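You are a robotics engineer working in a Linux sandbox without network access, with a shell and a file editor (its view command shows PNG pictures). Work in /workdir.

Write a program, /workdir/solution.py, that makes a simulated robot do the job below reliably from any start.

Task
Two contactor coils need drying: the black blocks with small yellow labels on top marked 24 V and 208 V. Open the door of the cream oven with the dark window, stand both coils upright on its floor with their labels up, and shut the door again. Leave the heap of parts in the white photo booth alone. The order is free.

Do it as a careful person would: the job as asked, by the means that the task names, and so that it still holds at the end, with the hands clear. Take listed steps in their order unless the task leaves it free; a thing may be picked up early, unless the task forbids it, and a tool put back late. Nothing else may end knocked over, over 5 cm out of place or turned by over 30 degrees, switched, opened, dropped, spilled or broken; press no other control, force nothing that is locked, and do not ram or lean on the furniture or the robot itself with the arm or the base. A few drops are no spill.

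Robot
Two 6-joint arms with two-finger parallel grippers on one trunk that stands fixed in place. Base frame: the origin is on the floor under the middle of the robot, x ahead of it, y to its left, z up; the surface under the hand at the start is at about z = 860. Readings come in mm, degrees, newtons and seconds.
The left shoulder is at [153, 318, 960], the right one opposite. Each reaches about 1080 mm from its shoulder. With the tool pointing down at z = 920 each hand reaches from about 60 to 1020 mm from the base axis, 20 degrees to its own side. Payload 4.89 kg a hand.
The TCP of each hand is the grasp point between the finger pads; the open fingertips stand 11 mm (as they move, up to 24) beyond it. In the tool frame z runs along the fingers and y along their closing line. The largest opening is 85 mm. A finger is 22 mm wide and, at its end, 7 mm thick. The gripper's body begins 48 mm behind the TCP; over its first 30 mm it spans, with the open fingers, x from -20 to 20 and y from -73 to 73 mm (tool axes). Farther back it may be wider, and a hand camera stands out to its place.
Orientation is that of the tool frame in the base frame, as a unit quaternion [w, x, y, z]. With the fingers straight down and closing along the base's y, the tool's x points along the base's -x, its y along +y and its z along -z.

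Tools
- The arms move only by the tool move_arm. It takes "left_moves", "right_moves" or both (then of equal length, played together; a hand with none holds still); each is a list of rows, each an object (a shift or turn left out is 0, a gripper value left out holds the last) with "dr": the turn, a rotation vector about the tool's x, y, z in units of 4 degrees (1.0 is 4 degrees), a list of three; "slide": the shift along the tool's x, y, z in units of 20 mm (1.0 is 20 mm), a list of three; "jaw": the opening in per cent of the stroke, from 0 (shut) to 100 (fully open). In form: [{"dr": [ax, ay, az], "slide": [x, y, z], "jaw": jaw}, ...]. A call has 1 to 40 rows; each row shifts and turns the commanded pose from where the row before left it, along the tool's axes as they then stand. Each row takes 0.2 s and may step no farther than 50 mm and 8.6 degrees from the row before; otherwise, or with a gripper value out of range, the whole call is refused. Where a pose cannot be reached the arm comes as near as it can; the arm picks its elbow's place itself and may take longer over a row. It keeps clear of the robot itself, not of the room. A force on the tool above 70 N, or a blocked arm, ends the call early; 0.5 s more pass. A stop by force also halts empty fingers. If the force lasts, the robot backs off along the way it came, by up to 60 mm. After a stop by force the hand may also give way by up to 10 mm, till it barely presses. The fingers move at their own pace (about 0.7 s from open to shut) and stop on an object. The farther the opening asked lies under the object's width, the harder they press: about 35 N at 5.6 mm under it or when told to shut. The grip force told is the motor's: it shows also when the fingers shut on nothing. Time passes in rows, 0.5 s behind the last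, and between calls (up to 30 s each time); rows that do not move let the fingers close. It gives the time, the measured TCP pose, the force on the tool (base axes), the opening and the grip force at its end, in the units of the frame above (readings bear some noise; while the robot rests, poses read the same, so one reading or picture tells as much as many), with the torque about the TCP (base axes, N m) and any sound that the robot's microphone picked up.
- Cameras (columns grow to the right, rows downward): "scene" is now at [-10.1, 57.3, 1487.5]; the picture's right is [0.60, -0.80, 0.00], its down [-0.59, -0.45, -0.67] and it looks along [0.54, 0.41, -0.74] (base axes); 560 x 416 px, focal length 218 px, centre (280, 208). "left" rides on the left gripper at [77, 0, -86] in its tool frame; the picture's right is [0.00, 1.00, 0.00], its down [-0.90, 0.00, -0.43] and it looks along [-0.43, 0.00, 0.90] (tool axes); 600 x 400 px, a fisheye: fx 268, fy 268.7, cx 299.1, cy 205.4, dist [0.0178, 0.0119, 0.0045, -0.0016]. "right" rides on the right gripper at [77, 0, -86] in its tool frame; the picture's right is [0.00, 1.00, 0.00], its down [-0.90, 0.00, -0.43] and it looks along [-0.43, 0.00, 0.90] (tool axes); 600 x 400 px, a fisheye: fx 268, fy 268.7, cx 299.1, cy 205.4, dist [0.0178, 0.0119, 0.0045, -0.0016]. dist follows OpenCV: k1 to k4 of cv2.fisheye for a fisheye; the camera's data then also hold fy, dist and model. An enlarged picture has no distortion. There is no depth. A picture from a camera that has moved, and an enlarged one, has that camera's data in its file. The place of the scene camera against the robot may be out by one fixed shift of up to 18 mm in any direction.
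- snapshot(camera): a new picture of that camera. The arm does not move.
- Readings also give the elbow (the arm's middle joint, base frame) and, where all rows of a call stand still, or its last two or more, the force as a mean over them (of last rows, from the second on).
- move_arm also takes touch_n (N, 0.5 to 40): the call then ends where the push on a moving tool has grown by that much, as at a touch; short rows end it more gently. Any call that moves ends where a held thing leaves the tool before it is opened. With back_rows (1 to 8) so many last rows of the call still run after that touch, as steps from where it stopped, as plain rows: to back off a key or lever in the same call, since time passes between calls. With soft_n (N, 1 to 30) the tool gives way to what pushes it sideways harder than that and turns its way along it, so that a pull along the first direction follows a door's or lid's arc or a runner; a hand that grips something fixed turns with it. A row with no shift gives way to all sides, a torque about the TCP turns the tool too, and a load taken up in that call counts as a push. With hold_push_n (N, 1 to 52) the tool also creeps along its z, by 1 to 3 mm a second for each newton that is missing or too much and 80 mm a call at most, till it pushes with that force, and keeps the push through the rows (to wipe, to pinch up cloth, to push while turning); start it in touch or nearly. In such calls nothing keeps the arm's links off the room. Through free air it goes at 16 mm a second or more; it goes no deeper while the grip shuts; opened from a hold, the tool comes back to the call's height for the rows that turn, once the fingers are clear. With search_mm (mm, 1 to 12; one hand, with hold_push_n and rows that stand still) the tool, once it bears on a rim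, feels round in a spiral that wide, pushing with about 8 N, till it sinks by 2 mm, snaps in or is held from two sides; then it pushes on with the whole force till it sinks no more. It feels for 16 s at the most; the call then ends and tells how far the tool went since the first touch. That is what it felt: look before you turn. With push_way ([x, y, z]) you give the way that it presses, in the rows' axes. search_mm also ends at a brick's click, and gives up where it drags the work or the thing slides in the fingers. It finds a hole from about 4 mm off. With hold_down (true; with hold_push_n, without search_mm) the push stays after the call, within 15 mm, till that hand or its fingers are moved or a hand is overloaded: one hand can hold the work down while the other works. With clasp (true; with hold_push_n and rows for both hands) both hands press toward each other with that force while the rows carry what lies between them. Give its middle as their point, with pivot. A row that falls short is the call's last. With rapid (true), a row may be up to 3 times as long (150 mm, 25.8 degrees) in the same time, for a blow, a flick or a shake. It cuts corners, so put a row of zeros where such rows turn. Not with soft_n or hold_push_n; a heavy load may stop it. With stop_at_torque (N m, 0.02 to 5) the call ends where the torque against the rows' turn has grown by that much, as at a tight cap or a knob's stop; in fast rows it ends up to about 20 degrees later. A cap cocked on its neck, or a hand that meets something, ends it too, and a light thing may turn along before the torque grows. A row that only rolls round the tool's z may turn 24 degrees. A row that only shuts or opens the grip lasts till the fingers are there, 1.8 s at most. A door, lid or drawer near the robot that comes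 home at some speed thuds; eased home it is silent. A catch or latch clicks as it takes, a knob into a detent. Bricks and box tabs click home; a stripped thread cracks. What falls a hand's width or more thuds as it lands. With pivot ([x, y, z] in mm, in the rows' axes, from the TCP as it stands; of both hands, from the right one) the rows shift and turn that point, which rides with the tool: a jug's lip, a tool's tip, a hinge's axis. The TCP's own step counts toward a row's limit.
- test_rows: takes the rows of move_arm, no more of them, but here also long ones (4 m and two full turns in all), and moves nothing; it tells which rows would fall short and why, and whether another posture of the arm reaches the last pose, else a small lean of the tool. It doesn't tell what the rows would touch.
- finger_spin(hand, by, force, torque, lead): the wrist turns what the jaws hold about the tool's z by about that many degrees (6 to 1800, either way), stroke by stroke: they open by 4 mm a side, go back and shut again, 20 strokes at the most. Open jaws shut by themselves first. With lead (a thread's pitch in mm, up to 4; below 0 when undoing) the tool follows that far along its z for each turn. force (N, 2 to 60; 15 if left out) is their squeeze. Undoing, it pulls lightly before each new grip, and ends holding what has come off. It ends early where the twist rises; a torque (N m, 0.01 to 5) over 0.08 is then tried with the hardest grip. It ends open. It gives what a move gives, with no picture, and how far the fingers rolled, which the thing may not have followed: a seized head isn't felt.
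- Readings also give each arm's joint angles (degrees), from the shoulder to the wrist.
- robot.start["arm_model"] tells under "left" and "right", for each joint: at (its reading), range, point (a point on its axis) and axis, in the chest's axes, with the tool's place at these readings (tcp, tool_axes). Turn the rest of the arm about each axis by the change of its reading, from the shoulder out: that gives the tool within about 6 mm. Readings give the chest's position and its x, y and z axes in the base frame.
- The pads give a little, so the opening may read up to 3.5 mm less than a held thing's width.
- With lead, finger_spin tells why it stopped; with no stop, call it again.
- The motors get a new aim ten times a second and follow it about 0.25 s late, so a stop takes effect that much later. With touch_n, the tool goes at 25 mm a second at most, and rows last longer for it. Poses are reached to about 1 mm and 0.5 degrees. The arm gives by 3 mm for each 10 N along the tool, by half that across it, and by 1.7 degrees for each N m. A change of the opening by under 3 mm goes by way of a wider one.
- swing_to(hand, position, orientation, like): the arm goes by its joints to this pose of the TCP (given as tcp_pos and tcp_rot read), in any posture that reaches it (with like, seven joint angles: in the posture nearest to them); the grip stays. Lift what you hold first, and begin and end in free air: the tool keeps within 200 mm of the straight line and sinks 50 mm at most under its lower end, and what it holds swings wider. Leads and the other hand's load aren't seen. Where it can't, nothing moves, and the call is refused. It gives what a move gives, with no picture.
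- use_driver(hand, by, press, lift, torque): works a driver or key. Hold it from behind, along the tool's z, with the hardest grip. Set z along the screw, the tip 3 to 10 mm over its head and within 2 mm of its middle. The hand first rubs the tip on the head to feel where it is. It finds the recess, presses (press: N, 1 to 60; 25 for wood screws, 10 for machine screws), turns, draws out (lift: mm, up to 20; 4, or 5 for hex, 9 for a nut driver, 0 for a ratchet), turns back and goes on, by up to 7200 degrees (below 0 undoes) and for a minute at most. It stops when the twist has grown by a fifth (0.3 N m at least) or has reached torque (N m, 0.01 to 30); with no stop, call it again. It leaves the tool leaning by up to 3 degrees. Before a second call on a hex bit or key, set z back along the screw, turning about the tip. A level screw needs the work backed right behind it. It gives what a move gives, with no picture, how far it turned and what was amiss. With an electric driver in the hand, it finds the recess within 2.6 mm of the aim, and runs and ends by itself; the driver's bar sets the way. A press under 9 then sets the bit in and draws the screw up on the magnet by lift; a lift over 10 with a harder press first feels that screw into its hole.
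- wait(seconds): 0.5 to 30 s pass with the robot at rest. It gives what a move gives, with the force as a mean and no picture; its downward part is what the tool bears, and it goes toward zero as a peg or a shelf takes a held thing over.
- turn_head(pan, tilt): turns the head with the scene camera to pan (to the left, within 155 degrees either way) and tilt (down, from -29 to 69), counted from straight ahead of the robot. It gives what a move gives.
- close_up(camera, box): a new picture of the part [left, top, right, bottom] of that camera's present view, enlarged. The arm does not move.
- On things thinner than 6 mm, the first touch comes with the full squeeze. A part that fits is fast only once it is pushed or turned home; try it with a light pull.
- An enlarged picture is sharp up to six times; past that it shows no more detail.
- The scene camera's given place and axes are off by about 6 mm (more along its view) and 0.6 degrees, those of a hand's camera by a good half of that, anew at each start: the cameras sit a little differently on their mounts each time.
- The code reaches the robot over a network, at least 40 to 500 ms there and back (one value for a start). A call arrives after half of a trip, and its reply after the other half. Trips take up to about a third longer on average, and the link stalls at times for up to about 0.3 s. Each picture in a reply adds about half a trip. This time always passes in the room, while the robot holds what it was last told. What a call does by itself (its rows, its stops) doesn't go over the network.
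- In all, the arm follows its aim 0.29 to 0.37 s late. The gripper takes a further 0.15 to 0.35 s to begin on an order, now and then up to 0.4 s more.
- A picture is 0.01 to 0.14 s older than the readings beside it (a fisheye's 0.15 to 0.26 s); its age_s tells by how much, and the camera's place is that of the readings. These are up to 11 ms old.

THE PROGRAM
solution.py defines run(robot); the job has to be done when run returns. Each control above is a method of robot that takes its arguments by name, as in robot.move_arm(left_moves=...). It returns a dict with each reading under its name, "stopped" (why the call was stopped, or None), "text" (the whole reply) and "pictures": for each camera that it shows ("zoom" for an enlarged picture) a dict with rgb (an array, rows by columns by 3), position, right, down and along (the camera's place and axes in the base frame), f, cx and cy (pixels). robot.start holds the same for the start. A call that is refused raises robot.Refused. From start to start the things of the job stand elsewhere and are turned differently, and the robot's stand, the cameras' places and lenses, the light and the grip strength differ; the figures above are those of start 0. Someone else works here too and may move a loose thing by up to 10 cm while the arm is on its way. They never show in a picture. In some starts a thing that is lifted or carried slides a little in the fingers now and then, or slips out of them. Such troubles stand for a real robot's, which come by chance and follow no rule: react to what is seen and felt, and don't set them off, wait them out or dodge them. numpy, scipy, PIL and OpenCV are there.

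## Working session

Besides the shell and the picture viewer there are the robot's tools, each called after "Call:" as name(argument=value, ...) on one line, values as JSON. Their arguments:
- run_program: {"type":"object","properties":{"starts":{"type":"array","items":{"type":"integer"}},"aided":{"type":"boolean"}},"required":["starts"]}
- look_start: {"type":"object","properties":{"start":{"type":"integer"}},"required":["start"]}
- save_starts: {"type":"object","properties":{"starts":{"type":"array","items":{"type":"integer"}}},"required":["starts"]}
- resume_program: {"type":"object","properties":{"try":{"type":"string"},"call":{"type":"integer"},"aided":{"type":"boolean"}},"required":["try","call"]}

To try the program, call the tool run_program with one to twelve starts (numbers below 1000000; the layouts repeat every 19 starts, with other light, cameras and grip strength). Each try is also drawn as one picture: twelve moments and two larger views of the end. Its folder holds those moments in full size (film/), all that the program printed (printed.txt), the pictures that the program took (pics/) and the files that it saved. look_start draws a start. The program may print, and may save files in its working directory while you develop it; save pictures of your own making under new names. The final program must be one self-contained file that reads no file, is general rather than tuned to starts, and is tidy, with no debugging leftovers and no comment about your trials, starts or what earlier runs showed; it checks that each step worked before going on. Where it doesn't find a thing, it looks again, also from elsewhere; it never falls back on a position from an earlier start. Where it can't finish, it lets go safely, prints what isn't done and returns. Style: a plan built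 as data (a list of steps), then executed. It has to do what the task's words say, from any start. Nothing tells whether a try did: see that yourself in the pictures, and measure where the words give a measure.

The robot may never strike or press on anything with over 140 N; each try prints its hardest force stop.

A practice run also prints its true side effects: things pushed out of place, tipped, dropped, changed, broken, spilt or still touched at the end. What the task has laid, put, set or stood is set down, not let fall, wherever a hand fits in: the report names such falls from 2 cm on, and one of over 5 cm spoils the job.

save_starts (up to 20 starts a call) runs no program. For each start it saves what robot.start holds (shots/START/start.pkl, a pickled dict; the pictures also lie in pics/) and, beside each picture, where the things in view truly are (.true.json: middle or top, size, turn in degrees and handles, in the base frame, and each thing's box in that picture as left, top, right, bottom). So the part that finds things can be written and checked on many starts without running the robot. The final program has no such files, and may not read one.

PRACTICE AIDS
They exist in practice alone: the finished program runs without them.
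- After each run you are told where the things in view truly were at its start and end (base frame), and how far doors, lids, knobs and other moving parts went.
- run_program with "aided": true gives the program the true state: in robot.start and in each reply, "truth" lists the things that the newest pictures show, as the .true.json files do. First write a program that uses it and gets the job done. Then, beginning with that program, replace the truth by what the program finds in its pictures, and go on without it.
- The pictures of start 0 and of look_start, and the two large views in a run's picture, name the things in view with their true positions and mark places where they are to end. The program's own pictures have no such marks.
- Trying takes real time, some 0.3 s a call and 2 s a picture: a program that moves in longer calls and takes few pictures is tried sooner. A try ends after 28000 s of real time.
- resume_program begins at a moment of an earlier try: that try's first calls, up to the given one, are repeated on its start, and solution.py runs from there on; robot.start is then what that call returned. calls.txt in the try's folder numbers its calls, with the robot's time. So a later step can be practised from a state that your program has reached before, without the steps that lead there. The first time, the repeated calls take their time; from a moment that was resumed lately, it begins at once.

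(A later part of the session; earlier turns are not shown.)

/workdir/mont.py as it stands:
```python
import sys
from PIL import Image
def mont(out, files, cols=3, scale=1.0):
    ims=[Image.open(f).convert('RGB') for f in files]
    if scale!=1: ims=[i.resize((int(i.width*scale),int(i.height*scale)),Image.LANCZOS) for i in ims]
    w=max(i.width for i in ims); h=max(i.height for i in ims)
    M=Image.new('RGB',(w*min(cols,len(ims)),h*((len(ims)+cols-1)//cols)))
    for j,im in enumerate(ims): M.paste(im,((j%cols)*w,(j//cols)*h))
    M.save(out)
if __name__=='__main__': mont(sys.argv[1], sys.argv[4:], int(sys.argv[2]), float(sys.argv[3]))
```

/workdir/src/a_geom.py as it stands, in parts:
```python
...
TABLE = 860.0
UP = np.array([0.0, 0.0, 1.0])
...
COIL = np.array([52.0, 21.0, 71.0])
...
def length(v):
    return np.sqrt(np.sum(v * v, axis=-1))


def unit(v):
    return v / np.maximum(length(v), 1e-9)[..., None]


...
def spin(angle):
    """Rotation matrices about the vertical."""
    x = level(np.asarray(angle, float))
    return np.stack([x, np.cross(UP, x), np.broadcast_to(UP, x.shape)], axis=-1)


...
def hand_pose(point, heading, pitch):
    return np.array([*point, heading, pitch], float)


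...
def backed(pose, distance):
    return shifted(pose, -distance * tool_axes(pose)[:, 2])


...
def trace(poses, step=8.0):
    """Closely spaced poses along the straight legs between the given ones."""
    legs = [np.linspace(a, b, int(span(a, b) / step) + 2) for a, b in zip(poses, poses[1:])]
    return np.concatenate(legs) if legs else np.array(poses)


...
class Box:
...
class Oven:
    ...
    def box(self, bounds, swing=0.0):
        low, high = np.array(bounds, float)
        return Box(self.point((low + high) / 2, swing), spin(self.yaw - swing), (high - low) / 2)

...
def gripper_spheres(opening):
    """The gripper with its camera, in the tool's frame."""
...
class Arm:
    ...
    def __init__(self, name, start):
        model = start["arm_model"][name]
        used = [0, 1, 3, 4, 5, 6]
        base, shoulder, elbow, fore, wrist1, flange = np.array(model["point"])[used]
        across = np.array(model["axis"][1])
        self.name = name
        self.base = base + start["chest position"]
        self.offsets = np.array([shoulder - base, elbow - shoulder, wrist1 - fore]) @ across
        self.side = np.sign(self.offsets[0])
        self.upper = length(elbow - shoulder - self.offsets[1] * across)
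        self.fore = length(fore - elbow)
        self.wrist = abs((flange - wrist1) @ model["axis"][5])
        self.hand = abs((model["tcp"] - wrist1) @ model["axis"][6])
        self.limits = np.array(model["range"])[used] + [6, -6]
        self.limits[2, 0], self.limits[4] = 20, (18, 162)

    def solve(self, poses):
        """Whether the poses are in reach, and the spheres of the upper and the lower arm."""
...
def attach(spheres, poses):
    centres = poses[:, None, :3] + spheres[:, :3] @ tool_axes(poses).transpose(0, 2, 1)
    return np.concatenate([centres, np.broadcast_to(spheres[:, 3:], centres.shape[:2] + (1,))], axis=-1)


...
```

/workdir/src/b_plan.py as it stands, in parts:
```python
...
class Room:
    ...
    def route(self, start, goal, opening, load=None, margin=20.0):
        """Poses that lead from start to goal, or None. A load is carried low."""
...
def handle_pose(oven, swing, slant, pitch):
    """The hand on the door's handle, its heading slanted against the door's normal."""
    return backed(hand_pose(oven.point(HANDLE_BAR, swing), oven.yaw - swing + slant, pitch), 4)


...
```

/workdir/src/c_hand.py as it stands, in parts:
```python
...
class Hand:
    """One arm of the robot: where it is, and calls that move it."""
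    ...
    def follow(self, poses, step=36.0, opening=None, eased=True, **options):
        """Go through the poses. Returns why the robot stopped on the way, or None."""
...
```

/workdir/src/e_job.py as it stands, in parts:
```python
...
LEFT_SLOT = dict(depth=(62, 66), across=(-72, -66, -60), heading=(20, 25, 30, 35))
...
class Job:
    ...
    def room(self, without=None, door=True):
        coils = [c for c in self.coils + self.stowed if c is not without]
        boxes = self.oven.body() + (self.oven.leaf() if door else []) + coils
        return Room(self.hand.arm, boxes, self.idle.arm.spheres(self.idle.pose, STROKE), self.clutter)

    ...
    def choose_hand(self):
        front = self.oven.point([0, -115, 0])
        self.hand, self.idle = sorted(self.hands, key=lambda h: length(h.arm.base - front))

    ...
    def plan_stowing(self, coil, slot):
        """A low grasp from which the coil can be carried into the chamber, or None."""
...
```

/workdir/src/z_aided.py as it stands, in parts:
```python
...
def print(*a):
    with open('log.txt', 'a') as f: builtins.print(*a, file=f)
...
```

```bash
cd /workdir; for i in 2 3 4 9 10 12; do echo == $i; grep -v 'force on the tool changed' runs/005_start$i/log.txt | cut -c1-150; done; python3 - <<'E'
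import pickle,glob,numpy as np
np.set_printoptions(precision=0,suppress=True)
for i in (2,9):
  for f in sorted(glob.glob(f'runs/005_start{i}/rec*.pkl'))[5:]:
    tag,name,kw,r=pickle.load(open(f,'rb'))
    print(i,f[-7:-4],tag[0],tag[2],[(t['name'][:5],t['centre'][:2]) for t in r['truth'] if t['name'] in('screw jar','rubber stamp')])
E
tail -8 runs/005_start9/calls.txt | tr '\n' ';'; ls runs/005_start9/film
```

```text
== 2
  see_coil [0. 0. 0.] aim err [-0.6  0.8  0.4 -0.1  0.1]
  held [-0.2  0.4 -0.8] tilt 0 w 21.1 aim err [ 0.2  0.2  0.3 -0.1 -0.2]
insertion 9.3 [ 56. -75.  86.] [30. 31.]
  see_coil [0. 0. 0.] aim err [ 0.   0.2 -0.2 -0.1  0.1]
  held [-0.4 -0.3 -0.1] tilt 0 w 20.9 aim err [-1.   0.5 -0.5  0.1 -0. ]
insertion 6.7 [  55. -141.   85.] [ 5. 31.]
  note 50 heard click
cpu 12.847849656
== 3
  see_coil [0. 0. 0.] aim err [-0.1 -0.7 -0.1  0.  -0.1]
  held [-0.2  0.6 -0. ] tilt 0 w 21.0 aim err [-0.6  0.1  0.5 -0.  -0. ]
insertion 3.7 [ 56. -75.  84.] [30. 35.]
  see_coil [0. 0. 0.] aim err [ 2.1 -0.2 -0.7  0.2 -0.3]
  held [-0.  -0.6 -0.5] tilt 0 w 20.5 aim err [ 1.  -0.9 -0.4  0.1  0.2]
  see_coil [-0.  0.  0.] aim err [ 0.9  0.1 -0.8 -0.2 -0.1]
  held [ 0.4  0.1 -1. ] tilt 0 w 21.1 aim err [ 1.   0.1 -0.6 -0.  -0. ]
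insertion 6.1 [  55. -133.   85.] [10. 31.]
  note 62 heard click
cpu 21.344955739
== 4
  see_coil [0. 0. 0.] aim err [ 0.1  0.7  0.2 -0.2  0. ]
  held [-0.3  0.8 -0.4] tilt 0 w 20.7 aim err [ 0.7  0.6  0.4 -0.   0.1]
  see_coil [0. 0. 0.] aim err [-0.7  0.3 -0.1  0.1  0. ]
  held [-0.7  0.3 -0.3] tilt 0 w 20.9 aim err [-0.4  0.6 -0.2 -0.  -0.3]
insertion 9.5 [ 60. -75.  85.] [30. 31.]
  see_coil [0. 0. 0.] aim err [ 0.1 -1.8  1.3  0.4  0.1]
  held [-0.2 -0.3 -1. ] tilt 0 w 21.0 aim err [ 0.6 -0.4  1.5  0.1  0.2]
insertion 7.3 [  52. -134.   86.] [10. 31.]
  note 61 heard click
cpu 10.784358244
== 9
TROUBLE the arm fell short of its aim
== 10
  see_coil [0. 0. 0.] aim err [ 0.9 -0.7  1.1 -0.2  0.1]
  held [ 0.1  1.2 -0.6] tilt 0 w 20.6 aim err [ 0.2 -0.3  1.3 -0.2  0.1]
  see_coil [0. 1. 0.] aim err [-0.5  0.   0.2  0.  -0.1]
  held [-0.8  0.7  0. ] tilt 0 w 20.7 aim err [-0.4  0.5 -0.6 -0.  -0.1]
insertion 11.4 [ 56. -73.  85.] [20. 31.]
  see_coil [0. 0. 0.] aim err [-0.8 -2.3  1.1  0.   0. ]
  held [-0.2 -1.1 -0.3] tilt 0 w 20.8 aim err [-1.1 -0.4  0.5  0.1  0.2]
  see_coil [-0. -1.  0.] aim err [-0.3  0.5  0.7 -0.2  0.2]
  held [ 0.5  0.7 -0.7] tilt 0 w 20.6 aim err [ 0.   0.1  0.1  0.3 -0.1]
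insertion 6.3 [  60. -149.   84.] [-5. 31.]
  note 72 heard click
cpu 9.245704405
== 12
  see_coil [0. 0. 0.] aim err [-0.4  0.1  0.4  0.1  0.1]
  stop 27 54.9 stopped in row 27 (left hand): the held thing left the tool; the commanded pose is now the
TROUBLE the coil slipped out of the fingers
  coils [([383.0, 159.0, 896.0], 89.0, 0), ([600.0, 336.0, 896.0], 178.0, 0)]
  see_coil [0. 0. 0.] aim err [ 0.2  0.4  2.4 -0.3  0.2]
  held [ 0.7  0.  -0.8] tilt 0 w 20.7 aim err [-0.5 -1.8  0.2 -0.7 -0.1]
insertion 11.2 [ 56. -75.  86.] [25. 31.]
  see_coil [0. 0. 0.] aim err [ 0.3 -2.3  0.5  0.1 -0.1]
  held [-0.5  0.7 -0.3] tilt 0 w 20.9 aim err [-1.  -1.4 -0.3  0.  -0.3]
insertion 4.4 [  57. -133.   86.] [10. 31.]
  note 58 heard click
cpu 9.229537243
2 013 survey [ 727.  238. 1101.   -0.   55.] [('screw', [620.0, 30.0]), ('rubbe', [693.0, 10.0])]
2 014 oven [ 727.  238. 1101.   -0.   55.] [('screw', [620.0, 30.0]), ('rubbe', [693.0, 10.0])]
2 023 coil [578.  51. 944.  61.  31.] [('screw', [633.0, 22.0]), ('rubbe', [693.0, 10.0])]
2 028 held [844. 281. 958.  30.  31.] [('screw', [674.0, 54.0]), ('rubbe', [711.0, 9.0])]
2 033 chamber [852. 286. 972.  30.  31.] [('screw', [674.0, 54.0]), ('rubbe', [711.0, 9.0])]
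2 035 coil [456. 392. 944. -40.  31.] [('screw', [674.0, 54.0])]
2 040 held [827. 259. 956.   5.  31.] [('screw', [674.0, 54.0]), ('rubbe', [711.0, 9.0])]
2 045 chamber [838. 259. 971.   5.  31.] [('screw', [674.0, 54.0]), ('rubbe', [711.0, 9.0])]
2 054 shut [ 728.  239. 1100.   -0.   55.] [('screw', [674.0, 54.0]), ('rubbe', [711.0, 9.0])]
9 013 survey [ 577.  188. 1100.    0.   55.] [('rubbe', [600.0, 34.0]), ('screw', [470.0, -20.0])]
9 014 oven [ 577.  188. 1100.    0.   55.] [('rubbe', [600.0, 34.0]), ('screw', [470.0, -20.0])]
17 26.7 s move_arm;18 28.8 s move_arm;19 37.0 s move_arm;20 39.1 s move_arm;21 40.9 s move_arm;22 63.8 s move_arm;23 66.0 s move_arm;24 71.6 s move_arm;00_0s.png
01_7s.png
02_9s.png
03_9s.png
04_14s.png
05_20s.png
06_27s.png
07_37s.png
08_64s.png
09_64s.png
10_72s.png
11_72s.png
```

```bash
cd /workdir; python3 - <<'E'
import pickle,glob,numpy as np
for i in (2,9):
    tag,name,kw,r=pickle.load(open(f'runs/005_start{i}/rec004.pkl','rb'))
    print(i,[t['name'] for t in r['truth']])
E
python3 mont.py pics/a.png 3 0.8 runs/005_start9/film/{07_37s,08_64s,10_72s}.png
```

```text
2 ['dryer door', 'contactor coil', 'coil dryer chamber', 'contactor coil', 'kitchen scale tare button', 'kitchen scale']
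9 ['dryer door', 'contactor coil', 'coil dryer chamber', 'contactor coil', 'kitchen scale tare button', 'kitchen scale', 'label roll', 'lid']
```

View /workdir/pics/a.png

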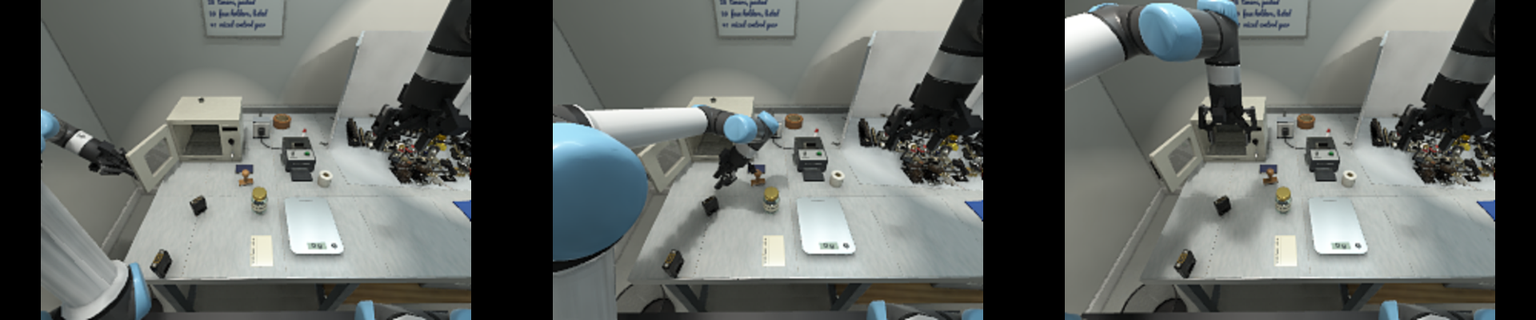

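```bash
cd /workdir; cat > t_replay.py <<'E'
import pickle
for f in 'a_geom b_plan c_hand e_job'.split(): exec(open(f'src/{f}.py').read())
np.set_printoptions(precision=0,suppress=True,linewidth=150)
class Rb: start=pickle.load(open('shots/9/start.pkl','rb'))
j=Job(Rb); j.oven=Oven(np.array([728,358,860.]),0,106); j.choose_hand()
Hand.pose=property(lambda s:s.aim)
j.idle.aim=hand_pose([370,-330,1230],0,90)
j.coils=[Box(np.array([256,264,896.]),spin(-12.),COIL/2),Box(np.array([459,201,896.]),spin(-48.),COIL/2)]
j.hand.aim=backed(handle_pose(j.oven,106,15,45),60)
g=j.plan_stowing(j.coils[1],LEFT_SLOT); print(g.approach)
r=j.room().route(j.hand.aim,g.approach,51); print(np.array(r))
t=trace(r,60); print(np.c_[t,j.hand.arm.solve(t)[1]][::2])
E
python3 t_replay.py
```

```text
[507. 148. 944. 132.  31.]
[[ 549.  494. 1033.  -91.   45.]
 [ 459.  447. 1153.  -21.   90.]
 [ 527.  181.  974.   96.   53.]
 [ 507.  148.  944.  132.   31.]]
[[ 549.  494. 1033.  -91.   45.  -41.   10.   97.   74.   58. -141.]
 [ 523.  481. 1067.  -71.   58.  -40.   -5.  108.   90.   60. -115.]
 [ 497.  467. 1102.  -51.   71.  -35.  -15.  111.   98.   71.  -86.]
 [ 472.  453. 1136.  -31.   83.  -27.  -17.  107.   93.   84.  -58.]
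 [ 459.  447. 1153.  -21.   90.  -24.  -16.  102.   87.   90.  -44.]
 [ 473.  393. 1117.    3.   82.  -16.  -18.  111.  100.   88.  -14.]
 [ 486.  340. 1081.   26.   75.   -4.  -16.  118.  115.   96.   21.]
 [ 500.  287. 1046.   50.   68.   10.   -8.  117.  121.  109.   58.]
 [ 513.  234. 1010.   73.   60.   21.    5.  109.  112.  119.   94.]
 [ 527.  181.  974.   96.   53.   26.   20.   92.   91.  120.  128.]
 [ 520.  170.  964.  108.   46.   27.   27.   84.   77.  119.  145.]
 [ 507.  148.  944.  132.   31.   25.   42.   66.   51.  109.  168.]]
```

```bash
cd /workdir; cat src/a_geom.py src/b_plan.py src/c_hand.py > solution.py; cat >> solution.py <<'E'
def run(robot):
    np.set_printoptions(precision=0, suppress=True)
    h = Hand(robot, 'left')
    for p in [[459, 447, 1153, -21, 90], [527, 181, 974, 96, 53], [517, 165, 959, 114, 42], [507, 148, 944, 132, 31]]:
        h.follow([np.array(p, float)], step=32, opening=51)
        print(h.reply['t'], h.pose - h.aim, h.reply['left_joint angles'], h.reply['left_wrist_force'], [l[:200] for l in h.reply['text'].split('\n') if not l.startswith(('left_', 'right', 'chest', 'head', 't:'))])
E
```

```text
(no output)
```

Call:
resume_program(try="runs/005_start9", call=21)

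```text
start 9: the program ran to its end; ended at 55 s after 4 calls; force stops 0; side effects: none; picture: runs/006_start9/film.png
truly, at the start (base frame, mm): dryer door middle [729.0, 248.0, 988.0], turned to 0.0 degrees (shut 0.0, open 110.0); contactor coil middle [256.0, 264.0, 896.0], turned -12.0 degrees; coil dryer chamber top [840.0, 243.0, 900.0], turned -90.0 degrees; contactor coil middle [459.0, 201.0, 896.0], turned -48.0 degrees; lid middle [470.0, -20.0, 949.0], turned -90.0 degrees; screw jar middle [470.0, -20.0, 906.0], turned -90.0 degrees; rubber stamp middle [600.0, 34.0, 899.0], turned -80.0 degrees; dryer heat dial middle [731.0, 100.0, 986.0], turned to -50.0 degrees (shut -50.0, open 50.0); test card middle [310.0, -25.0, 860.0], turned 0.0 degrees; dryer heat switch middle [726.0, 100.0, 915.0], turned to -25.0 degrees (shut -25.0, open 25.0); ink pad middle [685.0, 44.0, 866.0], turned -90.0 degrees; kitchen scale middle [400.0, -200.0, 869.0], turned -90.0 degrees; printer power switch middle [707.0, -176.0, 945.0], turned to -25.0 degrees (shut -25.0, open 25.0); kitchen scale tare button middle [314.0, -255.0, 879.0], slid to -0.0 (shut 0.0, open 2.0); print key middle [712.0, -240.0, 935.0], slid to -0.0 (shut 0.0, open 4.0); label roll middle [600.0, -300.0, 886.0], turned -90.0 degrees
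truly, at the end (base frame, mm): dryer door middle [622.0, 388.0, 988.0], turned to 106.3 degrees (shut 0.0, open 110.0); contactor coil middle [256.0, 264.0, 896.0], turned -12.0 degrees; coil dryer chamber top [840.0, 243.0, 900.0], turned -90.0 degrees; contactor coil middle [459.0, 201.0, 896.0], turned -48.0 degrees; rubber stamp middle [607.0, 33.0, 899.0], turned -77.0 degrees; lid middle [470.0, -20.0, 949.0], turned -90.0 degrees; screw jar middle [470.0, -20.0, 906.0], turned -90.0 degrees; ink pad middle [685.0, 44.0, 866.0], turned -90.0 degrees; dryer heat switch middle [726.0, 100.0, 915.0], turned to -25.0 degrees (shut -25.0, open 25.0); dryer heat dial middle [731.0, 100.0, 986.0], turned to -50.0 degrees (shut -50.0, open 50.0); test card middle [310.0, -25.0, 860.0], turned 0.0 degrees; kitchen scale tare button middle [314.0, -255.0, 879.0], slid to -0.0 (shut 0.0, open 2.0); kitchen scale middle [400.0, -200.0, 869.0], turned -90.0 degrees; printer power switch middle [707.0, -176.0, 945.0], turned to -25.0 degrees (shut -25.0, open 25.0); label roll middle [600.0, -300.0, 886.0], turned -90.0 degrees; label printer cord middle [869.0, -78.0, 871.0]
truly, parts that move: dryer door turns from 0 (shut) to 110 (open) degrees: 0 at the start, 0 to 106.3 on the way, 106.3 at the end; dryer heat dial turns from -50 (shut) to 50 (open) degrees: -50 at the start, -50 to -50 on the way, -50 at the end; dryer heat switch turns from -25 (shut) to 25 (open) degrees: -25 at the start, -25 to -25 on the way, -25 at the end; printer power switch turns from -25 (shut) to 25 (open) degrees: -25 at the start, -25 to -25 on the way, -25 at the end; kitchen scale tare button slides from 0 (shut) to 2 (open) mm: -0 at the start, -0 to -0 on the way, -0 at the end;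 print key slides from 0 (shut) to 4 (open) mm: -0 at the start, -0 to -0 on the way, -0 at the end; printer lid turns from 0 (shut) to 105 (open) degrees: -0 at the start, -0 to -0 on the way, -0 at the end
45.0 [-1.  3.  0. -0. -0.] [-23.8, -15.8, 0.0, 102.0, 86.4, 90.1, -44.9] [0.2, -0.3, 0.1] ["left joints allow a turn about the tool's z of: [130.0, -220.0]"]
50.8 [-2.  2. -0. -0. -0.] [25.9, 20.1, 0.0, 93.4, 91.8, 121.1, 127.9] [0.3, -0.6, 0.0] ["left joints allow a turn about the tool's z of: [300.0, -40.0]"]
52.6 [-2.  3.  1. -0. -0.] [26.8, 30.7, 0.0, 80.1, 70.0, 118.2, 151.5] [-0.3, -0.3, -0.3] ["left joints allow a turn about the tool's z of: [320.0, -20.0]"]
54.5 [-2.  2.  0. -0.  0.] [25.3, 41.6, 0.0, 66.9, 51.8, 109.5, 167.8] [-0.1, 0.4, -1.1] ["left joints allow a turn about the tool's z of: [340.0, 0.0]"]
```

```bash
cd /workdir; python3 - <<'E'
s=open('t_replay.py').read()
s=s.replace("j.hand.aim=backed","""T=pickle.load(open('runs/005_start9/rec004.pkl','rb'))[3]['truth']
obs=[Box(np.array(t['centre']),spin(t['yaw']),np.array(t['size'])/2) for t in T if 'foot_top_z' in t and t['name']!='contactor coil']+[j.oven.box(((-60, -670, 0), (90, -510, 120)))]
class C:
    def distance(_, p): return np.min([b.distance(p) for b in obs], 0)
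j.clutter=C()
j.hand.aim=backed""")
s=s.replace("t=trace(r,60); print(np.c_[t,j.hand.arm.solve(t)[1]][::2])","t=trace(r,30); print(np.c_[t,j.hand.arm.solve(t)[1]][::5])")
open('t_replay.py','w').write(s)
E
python3 t_replay.py; python3 - <<'E'
import json,glob
print(sorted(glob.glob('/workdir/runs/005_start9/*'))[:4])
E
```

```text
[507. 148. 944. 132.  31.]
[[ 549.  494. 1033.  -91.   45.]
 [ 459.  447. 1153.  -21.   90.]
 [ 527.  181.  974.   96.   53.]
 [ 507.  148.  944.  132.   31.]]
[[ 549.  494. 1033.  -91.   45.  -41.   10.   97.   74.   58. -141.]
 [ 514.  476. 1079.  -64.   62.  -39.  -10.  110.   94.   63. -105.]
 [ 480.  458. 1125.  -37.   79.  -30.  -17.  109.   96.   80.  -66.]
 [ 462.  433. 1144.  -15.   88.  -22.  -17.  104.   89.   89.  -37.]
 [ 479.  367. 1099.   14.   79.  -11.  -18.  115.  108.   91.    3.]
 [ 496.  300. 1055.   44.   70.    7.  -10.  118.  121.  106.   48.]
 [ 513.  234. 1010.   73.   60.   21.    5.  109.  112.  119.   94.]
 [ 527.  181.  974.   96.   53.   26.   20.   92.   91.  120.  128.]
 [ 510.  154.  949.  126.   35.   26.   39.   70.   57.  113.  163.]]
['/workdir/runs/005_start9/calls.txt', '/workdir/runs/005_start9/film', '/workdir/runs/005_start9/film.png', '/workdir/runs/005_start9/log.txt']
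```

```bash
cd /workdir; cat > solution.py <<'E'
def run(robot):
    for r in (robot.start, robot.wait(seconds=1)):
        print([l[:200] for l in r['text'].split('\n') if not l.startswith(('right', 'chest', 'head'))])
E
```

```text
(no output)
```

Call:
resume_program(try="runs/005_start9", call=23)

```text
start 9: the program ran to its end; ended at 68 s after 1 calls; force stops 0; side effects: stamp is still touched; picture: runs/007_start9/film.png
truly, at the start (base frame, mm): dryer door middle [729.0, 248.0, 988.0], turned to 0.0 degrees (shut 0.0, open 110.0); contactor coil middle [256.0, 264.0, 896.0], turned -12.0 degrees; coil dryer chamber top [840.0, 243.0, 900.0], turned -90.0 degrees; contactor coil middle [459.0, 201.0, 896.0], turned -48.0 degrees; lid middle [470.0, -20.0, 949.0], turned -90.0 degrees; screw jar middle [470.0, -20.0, 906.0], turned -90.0 degrees; rubber stamp middle [600.0, 34.0, 899.0], turned -80.0 degrees; dryer heat dial middle [731.0, 100.0, 986.0], turned to -50.0 degrees (shut -50.0, open 50.0); test card middle [310.0, -25.0, 860.0], turned 0.0 degrees; dryer heat switch middle [726.0, 100.0, 915.0], turned to -25.0 degrees (shut -25.0, open 25.0); ink pad middle [685.0, 44.0, 866.0], turned -90.0 degrees; kitchen scale middle [400.0, -200.0, 869.0], turned -90.0 degrees; printer power switch middle [707.0, -176.0, 945.0], turned to -25.0 degrees (shut -25.0, open 25.0); kitchen scale tare button middle [314.0, -255.0, 879.0], slid to -0.0 (shut 0.0, open 2.0); print key middle [712.0, -240.0, 935.0], slid to -0.0 (shut 0.0, open 4.0); label roll middle [600.0, -300.0, 886.0], turned -90.0 degrees
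truly, at the end (base frame, mm): dryer door middle [622.0, 388.0, 988.0], turned to 106.3 degrees (shut 0.0, open 110.0); contactor coil middle [256.0, 264.0, 896.0], turned -12.0 degrees; coil dryer chamber top [840.0, 243.0, 900.0], turned -90.0 degrees; contactor coil middle [459.0, 201.0, 896.0], turned -48.0 degrees; rubber stamp middle [608.0, 34.0, 899.0], turned -77.0 degrees; lid middle [470.0, -20.0, 949.0], turned -90.0 degrees; screw jar middle [470.0, -20.0, 906.0], turned -90.0 degrees; ink pad middle [685.0, 44.0, 866.0], turned -90.0 degrees; dryer heat switch middle [726.0, 100.0, 915.0], turned to -25.0 degrees (shut -25.0, open 25.0); dryer heat dial middle [731.0, 100.0, 986.0], turned to -50.0 degrees (shut -50.0, open 50.0); test card middle [310.0, -25.0, 860.0], turned 0.0 degrees; kitchen scale tare button middle [314.0, -255.0, 879.0], slid to -0.0 (shut 0.0, open 2.0); kitchen scale middle [400.0, -200.0, 869.0], turned -90.0 degrees; label roll middle [600.0, -300.0, 886.0], turned -90.0 degrees; label printer cord middle [869.0, -78.0, 871.0]; print key middle [712.0, -240.0, 935.0], slid to -0.0 (shut 0.0, open 4.0)
truly, parts that move: dryer door turns from 0 (shut) to 110 (open) degrees: 0 at the start, 0 to 106.3 on the way, 106.3 at the end; dryer heat dial turns from -50 (shut) to 50 (open) degrees: -50 at the start, -50 to -50 on the way, -50 at the end; dryer heat switch turns from -25 (shut) to 25 (open) degrees: -25 at the start, -25 to -25 on the way, -25 at the end; printer power switch turns from -25 (shut) to 25 (open) degrees: -25 at the start, -25 to -25 on the way, -25 at the end; kitchen scale tare button slides from 0 (shut) to 2 (open) mm: -0 at the start, -0 to -0 on the way, -0 at the end; print key slides from 0 (shut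) to 4 (open) mm: -0 at the start, -0 to -0 on the way, -0 at the end
['t: 66.0', 'left_tcp_pos: [506.0, 146.5, 950.9]', 'left_tcp_rot: [-0.192, 0.807, -0.366, -0.422]', 'left_wrist_force: [-3.9, -1.3, 15.2]', 'left_torque: [-1.57, -1.39, -0.48]', 'left_width: 50.9', 'left_finger_force: 0.0', 'left_joint angles: [25.5, 39.3, 0.0, 68.5, 55.0, 109.1, 166.2]', 'left_elbow: [302.3, 299.1, 1288.1]', "left joints allow a turn about the tool's z of: [340.0, 0.0]"]
['t: 67.6', 'left_tcp_pos: [505.9, 146.5, 950.9]', 'left_tcp_rot: [-0.192, 0.807, -0.366, -0.422]', 'left_wrist_force: [-3.5, -0.2, 15.6]', 'left_mean force: [-3.4, -0.98, 15.47]', 'left_torque: [-1.61, -1.4, -0.49]', 'left_width: 50.9', 'left_finger_force: 0.0', 'left_joint angles: [25.5, 39.4, 0.0, 68.5, 55.0, 109.1, 166.2]', 'left_elbow: [302.3, 299.1, 1288.1]']
```

```bash
cd /workdir; cat > recs.py <<'E'
import pickle,glob,numpy as np,cv2
def recs(pattern,tags=None):
    for f in sorted(glob.glob(pattern+'/rec*.pkl')):
        tag,name,kw,r=pickle.load(open(f,'rb'))
        if tags is None or tag[0] in tags: yield f,tag,list(r['pictures'].values())[0],r
def sheet(ims,out,cols=4,w=400,h=None):
    h=h or w
    M=np.zeros((h*((len(ims)+cols-1)//cols),w*cols,3),np.uint8)
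    for j,im in enumerate(ims):
        if im.ndim==2: im=np.dstack([im]*3)
        s=min(w/im.shape[1],h/im.shape[0]); im=cv2.resize(np.ascontiguousarray(im),(int(im.shape[1]*s),int(im.shape[0]*s)),interpolation=cv2.INTER_AREA)
        M[(j//cols)*h:(j//cols)*h+im.shape[0],(j%cols)*w:(j%cols)*w+im.shape[1]]=im
    cv2.imwrite(out,M[...,::-1])
E
python3 - <<'E'
from recs import *
ims=[p['rgb'] for f,t,p,r in recs('runs/005_start3',('survey','fingers','coil','held','chamber','shut'))]
sheet(ims[:15],'pics/a.png',5,360)
E
```

```text
(no output)
```

View /workdir/pics/a.png

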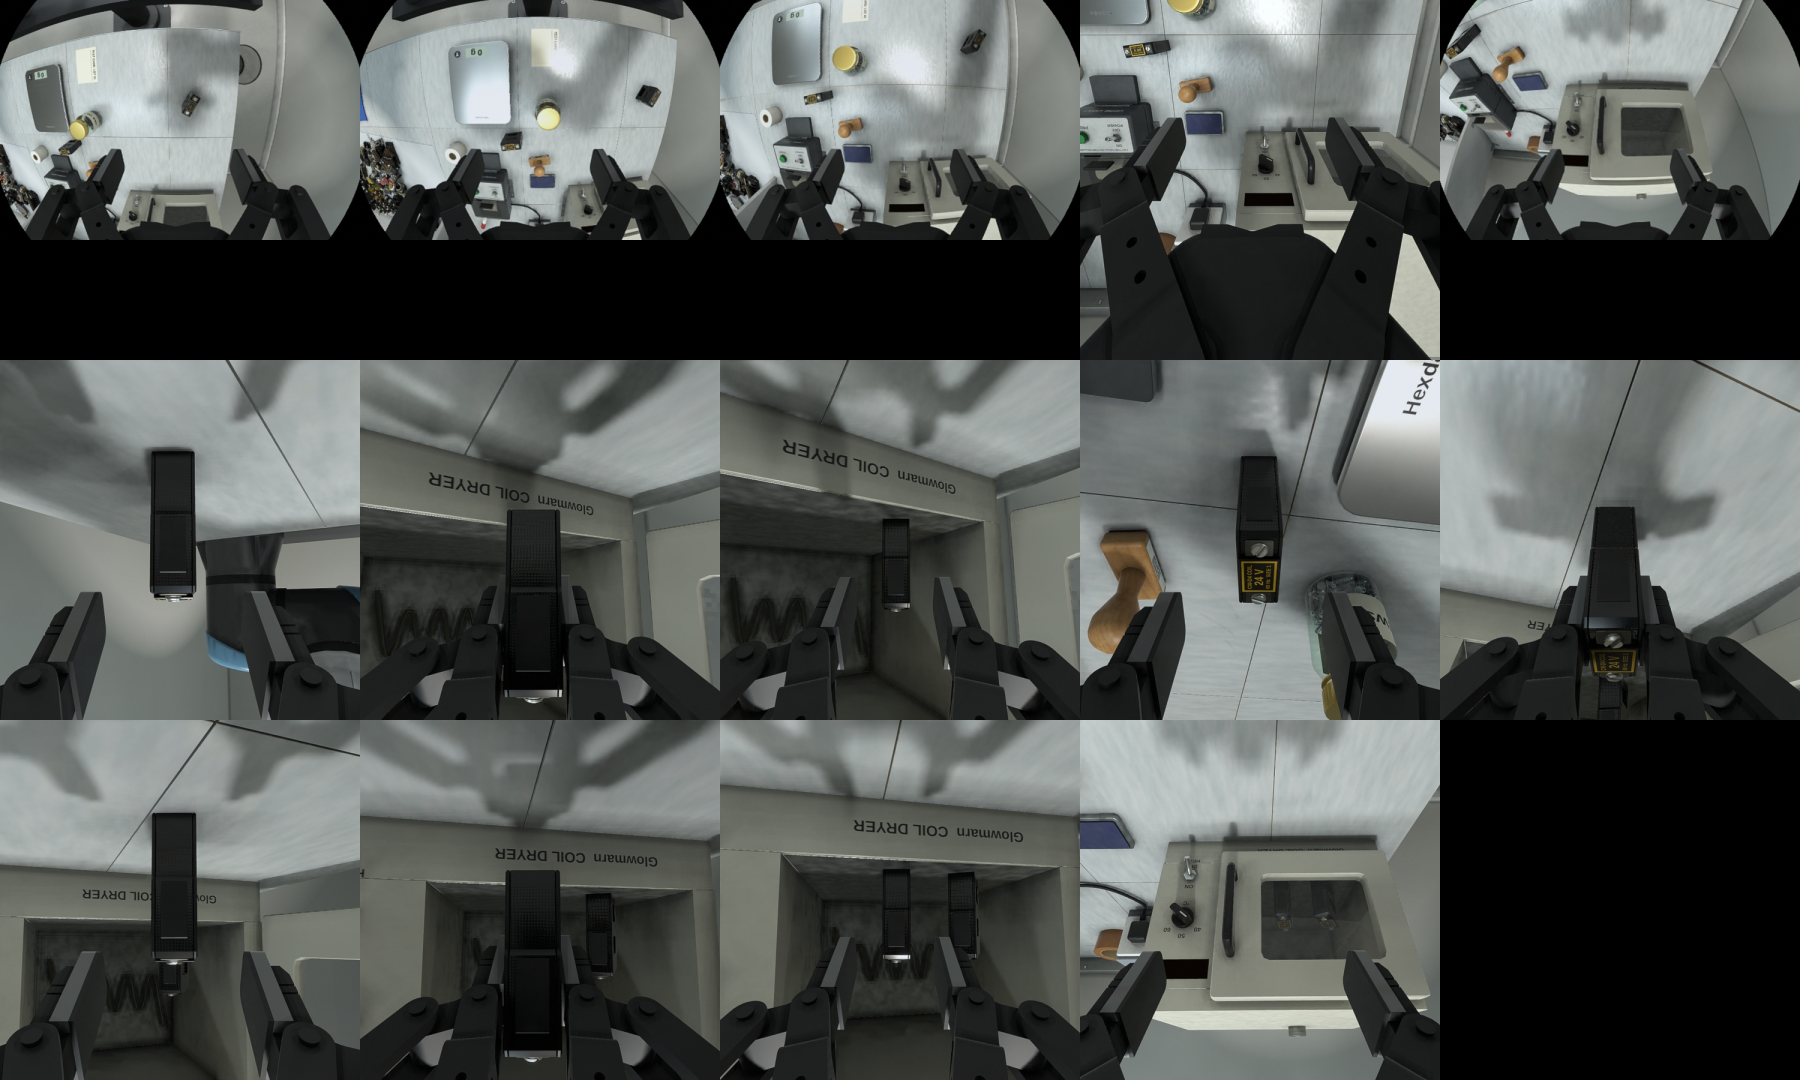

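```bash
cd /workdir; cat > src/d_see.py <<'E'


# ---------------------------------------------------------------- seeing

class View:
    """A picture with its camera. Parts hidden by the given spheres count for nothing."""

    def __init__(self, picture, shift=0.0, blocked_by=()):
        self.rgb = picture["rgb"].astype(np.float32)
        self.position = np.array(picture["position"], float) + shift
        self.axes = np.array([picture["right"], picture["down"], picture["along"]], float).T
        self.focal = np.array([picture["f"], picture.get("fy", picture["f"])])
        self.centre = np.array([picture["cx"], picture["cy"]]) - 0.5
        self.dist = picture["dist"] if picture.get("model") == "fisheye" else None
        self.grey = self.rgb.mean(axis=2)
        self.blurred = {}
        self.usable = np.ones(self.grey.shape, np.uint8)
        if self.dist is not None:
            rows, columns = np.indices(self.grey.shape)
            self.usable[np.hypot(columns - self.centre[0], rows - self.centre[1]) > 1.1 * self.focal[0]] = 0
        self.usable[[0, -1]] = self.usable[:, [0, -1]] = 0
        turns = np.linspace(0, 2 * np.pi, 12, endpoint=False)[:, None]
        for *centre, radius in blocked_by:
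            ray = centre - self.position
            if ray @ self.axes[:, 2] > radius + 12:
                a = unit(np.cross(ray, self.axes[:, 1]))
                rim = centre + (radius + 4) * (a * np.cos(turns) + np.cross(unit(ray), a) * np.sin(turns))
                cv2.fillConvexPoly(self.usable, np.clip(self.project(rim), -3000, 3000).astype(np.int32), 0)

    def project(self, points):
        local = (points - self.position) @ self.axes
        flat = local[..., :2] / np.maximum(local[..., 2:], 1e-3)
        if self.dist is not None:
            radius = length(flat)[..., None] + 1e-9
            angle = np.minimum(np.arctan(radius), 1.5)
            flat = flat / radius * angle * np.polyval([*self.dist[::-1], 1], angle ** 2)
        return self.centre + self.focal * flat

    def pick(self, image, pixels):
        """The image's nearest values at the pixels."""
        at = np.clip(np.rint(pixels), 0, np.array(image.shape[1::-1]) - 1).astype(int)
        return image[at[..., 1], at[..., 0]]

    def brightness(self, pixels, blur):
        if blur not in self.blurred:
            self.blurred[blur] = cv2.GaussianBlur(self.grey, (0, 0), blur)
        return ndimage.map_coordinates(self.blurred[blur], np.moveaxis(pixels[..., ::-1], -1, 0), order=1, mode="nearest")

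    def contrast(self, points, along, outward, reach, radius=0.0):
        """How much darker it is inside each edge than outside (-1 to 1), and whether it is in sight.

        The two sides are compared `reach` pixels from the edge; a radius makes the edge a rod's outline."""
        ray = points - self.position
        normal = unit(np.cross(along, ray))
        normal *= np.sign(np.sum(normal * outward, axis=-1, keepdims=True))
        edge, step = points + normal * radius, normal * (reach * length(ray) / self.focal[0])[..., None]
        inner, outer = self.project(edge - step), self.project(edge + step)
        dark, light = self.brightness(inner, reach / 2), self.brightness(outer, reach / 2)
        seen = self.pick(self.usable, inner) & self.pick(self.usable, outer)
        return np.tanh(4 * (light - dark) / (light + dark + 12)), seen


def best_of(score, trials, batch=1500):
    scores = np.concatenate([score(trials[i:i + batch]) for i in range(0, len(trials), batch)])
    return trials[np.argmax(scores)], scores.max()


def lattice(centre, steps, counts):
    """Trials around a centre: so many steps to each side, for each figure."""
    return centre + np.array(list(product(*[np.arange(-c, c + 1) * s for s, c in zip(steps, counts)])))


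def climb(score, guess, steps, reaches):
    """Improve a guess of some figures by smaller and smaller steps. Returns it with its score."""
    guess, steps = np.array(guess, float), np.array(steps, float)
    for reach in reaches:
        for _ in range(12):
            better, value = best_of(lambda t: score(t, reach), lattice(guess, steps, (steps > 0).astype(int)))
            if np.allclose(better, guess):
                break
            guess = better
        steps = steps / 2
    return guess, value


def edge_samples(segments):
    """Rows of point, direction, outward direction and radius along (from, to, outward, radius, count)."""
    rows = []
    for a, b, outward, radius, count in segments:
        a, b = np.array(a, float), np.array(b, float)
        rows += [[*(a + (b - a) * (i + 0.5) / count), *unit(b - a), *outward, radius] for i in range(count)]
    return np.array(rows)


def panel(x, right, left, low, high, count, corner=0):
    """The outline of a dark rectangle that faces the front."""
    return ([((x, y, low + corner), (x, y, high - corner), (0, s, 0), 0, count) for y, s in ((right, -1), (left, 1))]
            + [((x, right + corner, z), (x, left - corner, z), (0, 0, s), 0, count) for z, s in ((low, -1), (high, 1))])


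def rod(x, y, low, high, radius, count):
    return [((x, y, low), (x, y, high), (s * 0.01, s, 0), radius, count) for s in (-1, 1)]


DOOR_EDGES = edge_samples(panel(1, -164, -36, 74, 183, 7, corner=10) + rod(-38, -198, 88, 168, 6, 10))
FRONT_EDGES = edge_samples(panel(12, -291, -224, 179, 201, 4) + panel(6, -271, -245, 113, 139, 1)
                           + [((12, -300, 0), (12, -225, 0), (0, 0, -1), 0, 4), ((12, -300, 0), (12, -300, 90), (0, -1, 0), 0, 4)])


def finger_edges(opening):
    y = opening / 2
    return edge_samples([segment for s in (-1, 1) for segment in (
        ((-11, s * y, -24), (-11, s * y, 4), (-1, -s, 0), 0, 10),
        ((-5, s * y, 11), (5, s * y, 11), (0, -s, 1), 0, 8),
        ((10, s * (y + 1), 8.5), (10, s * (y + 6), 8.5), (1, 0, 1), 0, 5),
        ((11, s * (y + 7.5), -10), (11, s * (y + 7.5), 3), (1, s, 0), 0, 6))])


def edges_score(view, edges, origin, axes, reach):
    """The mean contrast of a set of edges, for each of several places and turns."""
    turned = [edges[:, i:i + 3] @ axes.transpose(0, 2, 1) for i in (0, 3, 6)]
    value, seen = view.contrast(origin[:, None] + turned[0], turned[1], turned[2], reach, edges[:, 9:])
    return (value * seen).sum(axis=1) / np.maximum(seen.sum(axis=1), 0.6 * len(edges))


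def camera_offset(picture, point, axes, opening):
    """How far the hand's camera sits from its given place (tool axes), told by the open fingers."""
    view, edges = View(picture), finger_edges(opening)

    def score(trials, reach):
        return edges_score(view, edges, point - trials @ axes.T, axes[None], reach)

    guess, _ = best_of(lambda t: score(t, 6), lattice(np.zeros(3), (2, 2, 2), (5, 5, 5)))
    return climb(score, guess, (1, 1, 1), (4, 2, 1.5))


def oven_score(view, trials, reach, door=0.0):
    """Trials are rows of x, y, yaw and the height above the table."""
    origin = np.c_[trials[:, :2], TABLE + trials[:, 3]]
    return (edges_score(view, DOOR_EDGES, origin, spin(trials[:, 2] - door), reach)
            + edges_score(view, FRONT_EDGES, origin, spin(trials[:, 2]), reach)) / 2


def spot_oven(view):
    """The most oven-like place in the whole picture, with its score."""
    trials = lattice(np.array([850.0, 100, 0, 0]), (12, 7, 15, 0), (32, 110, 2, 0))
    trials = trials[view.pick(view.usable, view.project(np.c_[trials[:, :2], np.full(len(trials), TABLE + 120)])) > 0]
    window = np.c_[trials[:, :2], np.full(len(trials), TABLE)][:, None] + [[0, -100, 130], [0, -100, 205], [12, -258, 190]] @ spin(trials[:, 2]).transpose(0, 2, 1)
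    glass, frame, display = view.brightness(view.project(window), 1.0).T
    trials = trials[(glass < 0.9 * frame) & (display < 0.9 * frame)]
    if not len(trials):
        return None, 0.0
    guess, _ = best_of(lambda t: oven_score(view, t, 2), trials)
    (x, y, yaw, _), value = climb(lambda t, reach: oven_score(view, t, reach), guess, (6, 4, 6, 4), (2, 1.5, 1))
    return Oven(np.array([x, y, TABLE]), yaw), value


def fit_oven(views, oven, doubt):
    """The shut oven's place near a guess that may be out by `doubt`, with its score."""
    def score(trials, reach):
        return np.mean([oven_score(view, trials, reach) for view in views], axis=0)

    trials = lattice(np.array([*oven.hinge[:2], oven.yaw, 0]), (doubt / 6, doubt / 8, 4, 5), (6, 8, 2, 1))
    guess, _ = best_of(lambda t: score(t, 6), trials)
    (x, y, yaw, height), value = climb(score, guess, (3, 3, 1.5, 3), (5, 3, 2, 1.5))
    return Oven(np.array([x, y, TABLE]), yaw), value, height
E
cat > t_see.py <<'E'
import time,json
for f in 'a_geom b_plan c_hand d_see'.split(): exec(open(f'src/{f}.py').read())
from recs import *
np.set_printoptions(precision=1,suppress=True,linewidth=170)
def place(r,h):
    w,x,y,z=r[h+'_tcp_rot']; return np.array(r[h+'_tcp_pos']),Rotation.from_quat([x,y,z,w]).as_matrix()
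def draw(view,edges,origin,axes,im=None):
    im=view.rgb.astype(np.uint8).copy() if im is None else im
    X=origin+edges[:,:3]@axes.T; n=unit(np.cross(edges[:,3:6]@axes.T,X-view.position)); n*=np.sign(np.sum(n*(edges[:,6:9]@axes.T),1,keepdims=True))
    for p in view.project(X+n*edges[:,9:]): cv2.circle(im,tuple(np.rint(p).astype(int)),1,(255,0,0),-1)
    return im
RUNS=sorted(glob.glob('runs/00[45]_start*'))
def pivot(r): return np.array([t for t in r['truth'] if t['name']=='dryer door'][0]['pivot'])
if __name__=='__main__':
  ims=[]
  for d in RUNS:
    out=d[5:]
    f,tag,p,r=next(recs(d,('scene',))); P=pivot(r); t=time.time()
    ov,val=spot_oven(View(p)); out+=f' scene {ov.hinge[:2]-P[:2]} {ov.yaw:.0f} {val:.2f} {time.time()-t:.1f}s'
    offs=[]
    for f,tag,p,r in recs(d,('fingers','oven','shut')):
        pt,ax=place(r,tag[1]); off,val=camera_offset(p,pt,ax,85.); out+=f' | {off} {val:.2f}'
        if tag[0]=='oven': keep=p,pt,ax,off
    if 'start6' not in d:
        p,pt,ax,off=keep
        for sh in (0*off,off):
            v=View(p,ax@sh,attach(gripper_spheres(85),np.array([[*pt,0,55]]))[0]); o2,val,h=fit_oven([v],ov,36); out+=f' || {o2.hinge[:2]-P[:2]} {o2.yaw:.1f} {h:.1f} {val:.2f}'
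        im=draw(v,finger_edges(85),pt,ax); im=draw(v,DOOR_EDGES,o2.hinge+h*UP,spin(o2.yaw),im); im=draw(v,FRONT_EDGES,o2.hinge+h*UP,spin(o2.yaw),im); ims.append(im)
    print(out)
  sheet(ims[:2],'pics/a.png',2,700)
E
python3 t_see.py
```

```text
Traceback (most recent call last):
  File "/workdir/t_see.py", line 22, in <module>
    pt,ax=place(r,tag[1]); off,val=camera_offset(p,pt,ax,85.); out+=f' | {off} {val:.2f}'
          ~~~~~^^^^^^^^^^
  File "/workdir/t_see.py", line 6, in place
    w,x,y,z=r[h+'_tcp_rot']; return np.array(r[h+'_tcp_pos']),Rotation.from_quat([x,y,z,w]).as_matrix()
            ~^^^^^^^^^^^^^^
KeyError: 'left_tcp_rot'
```

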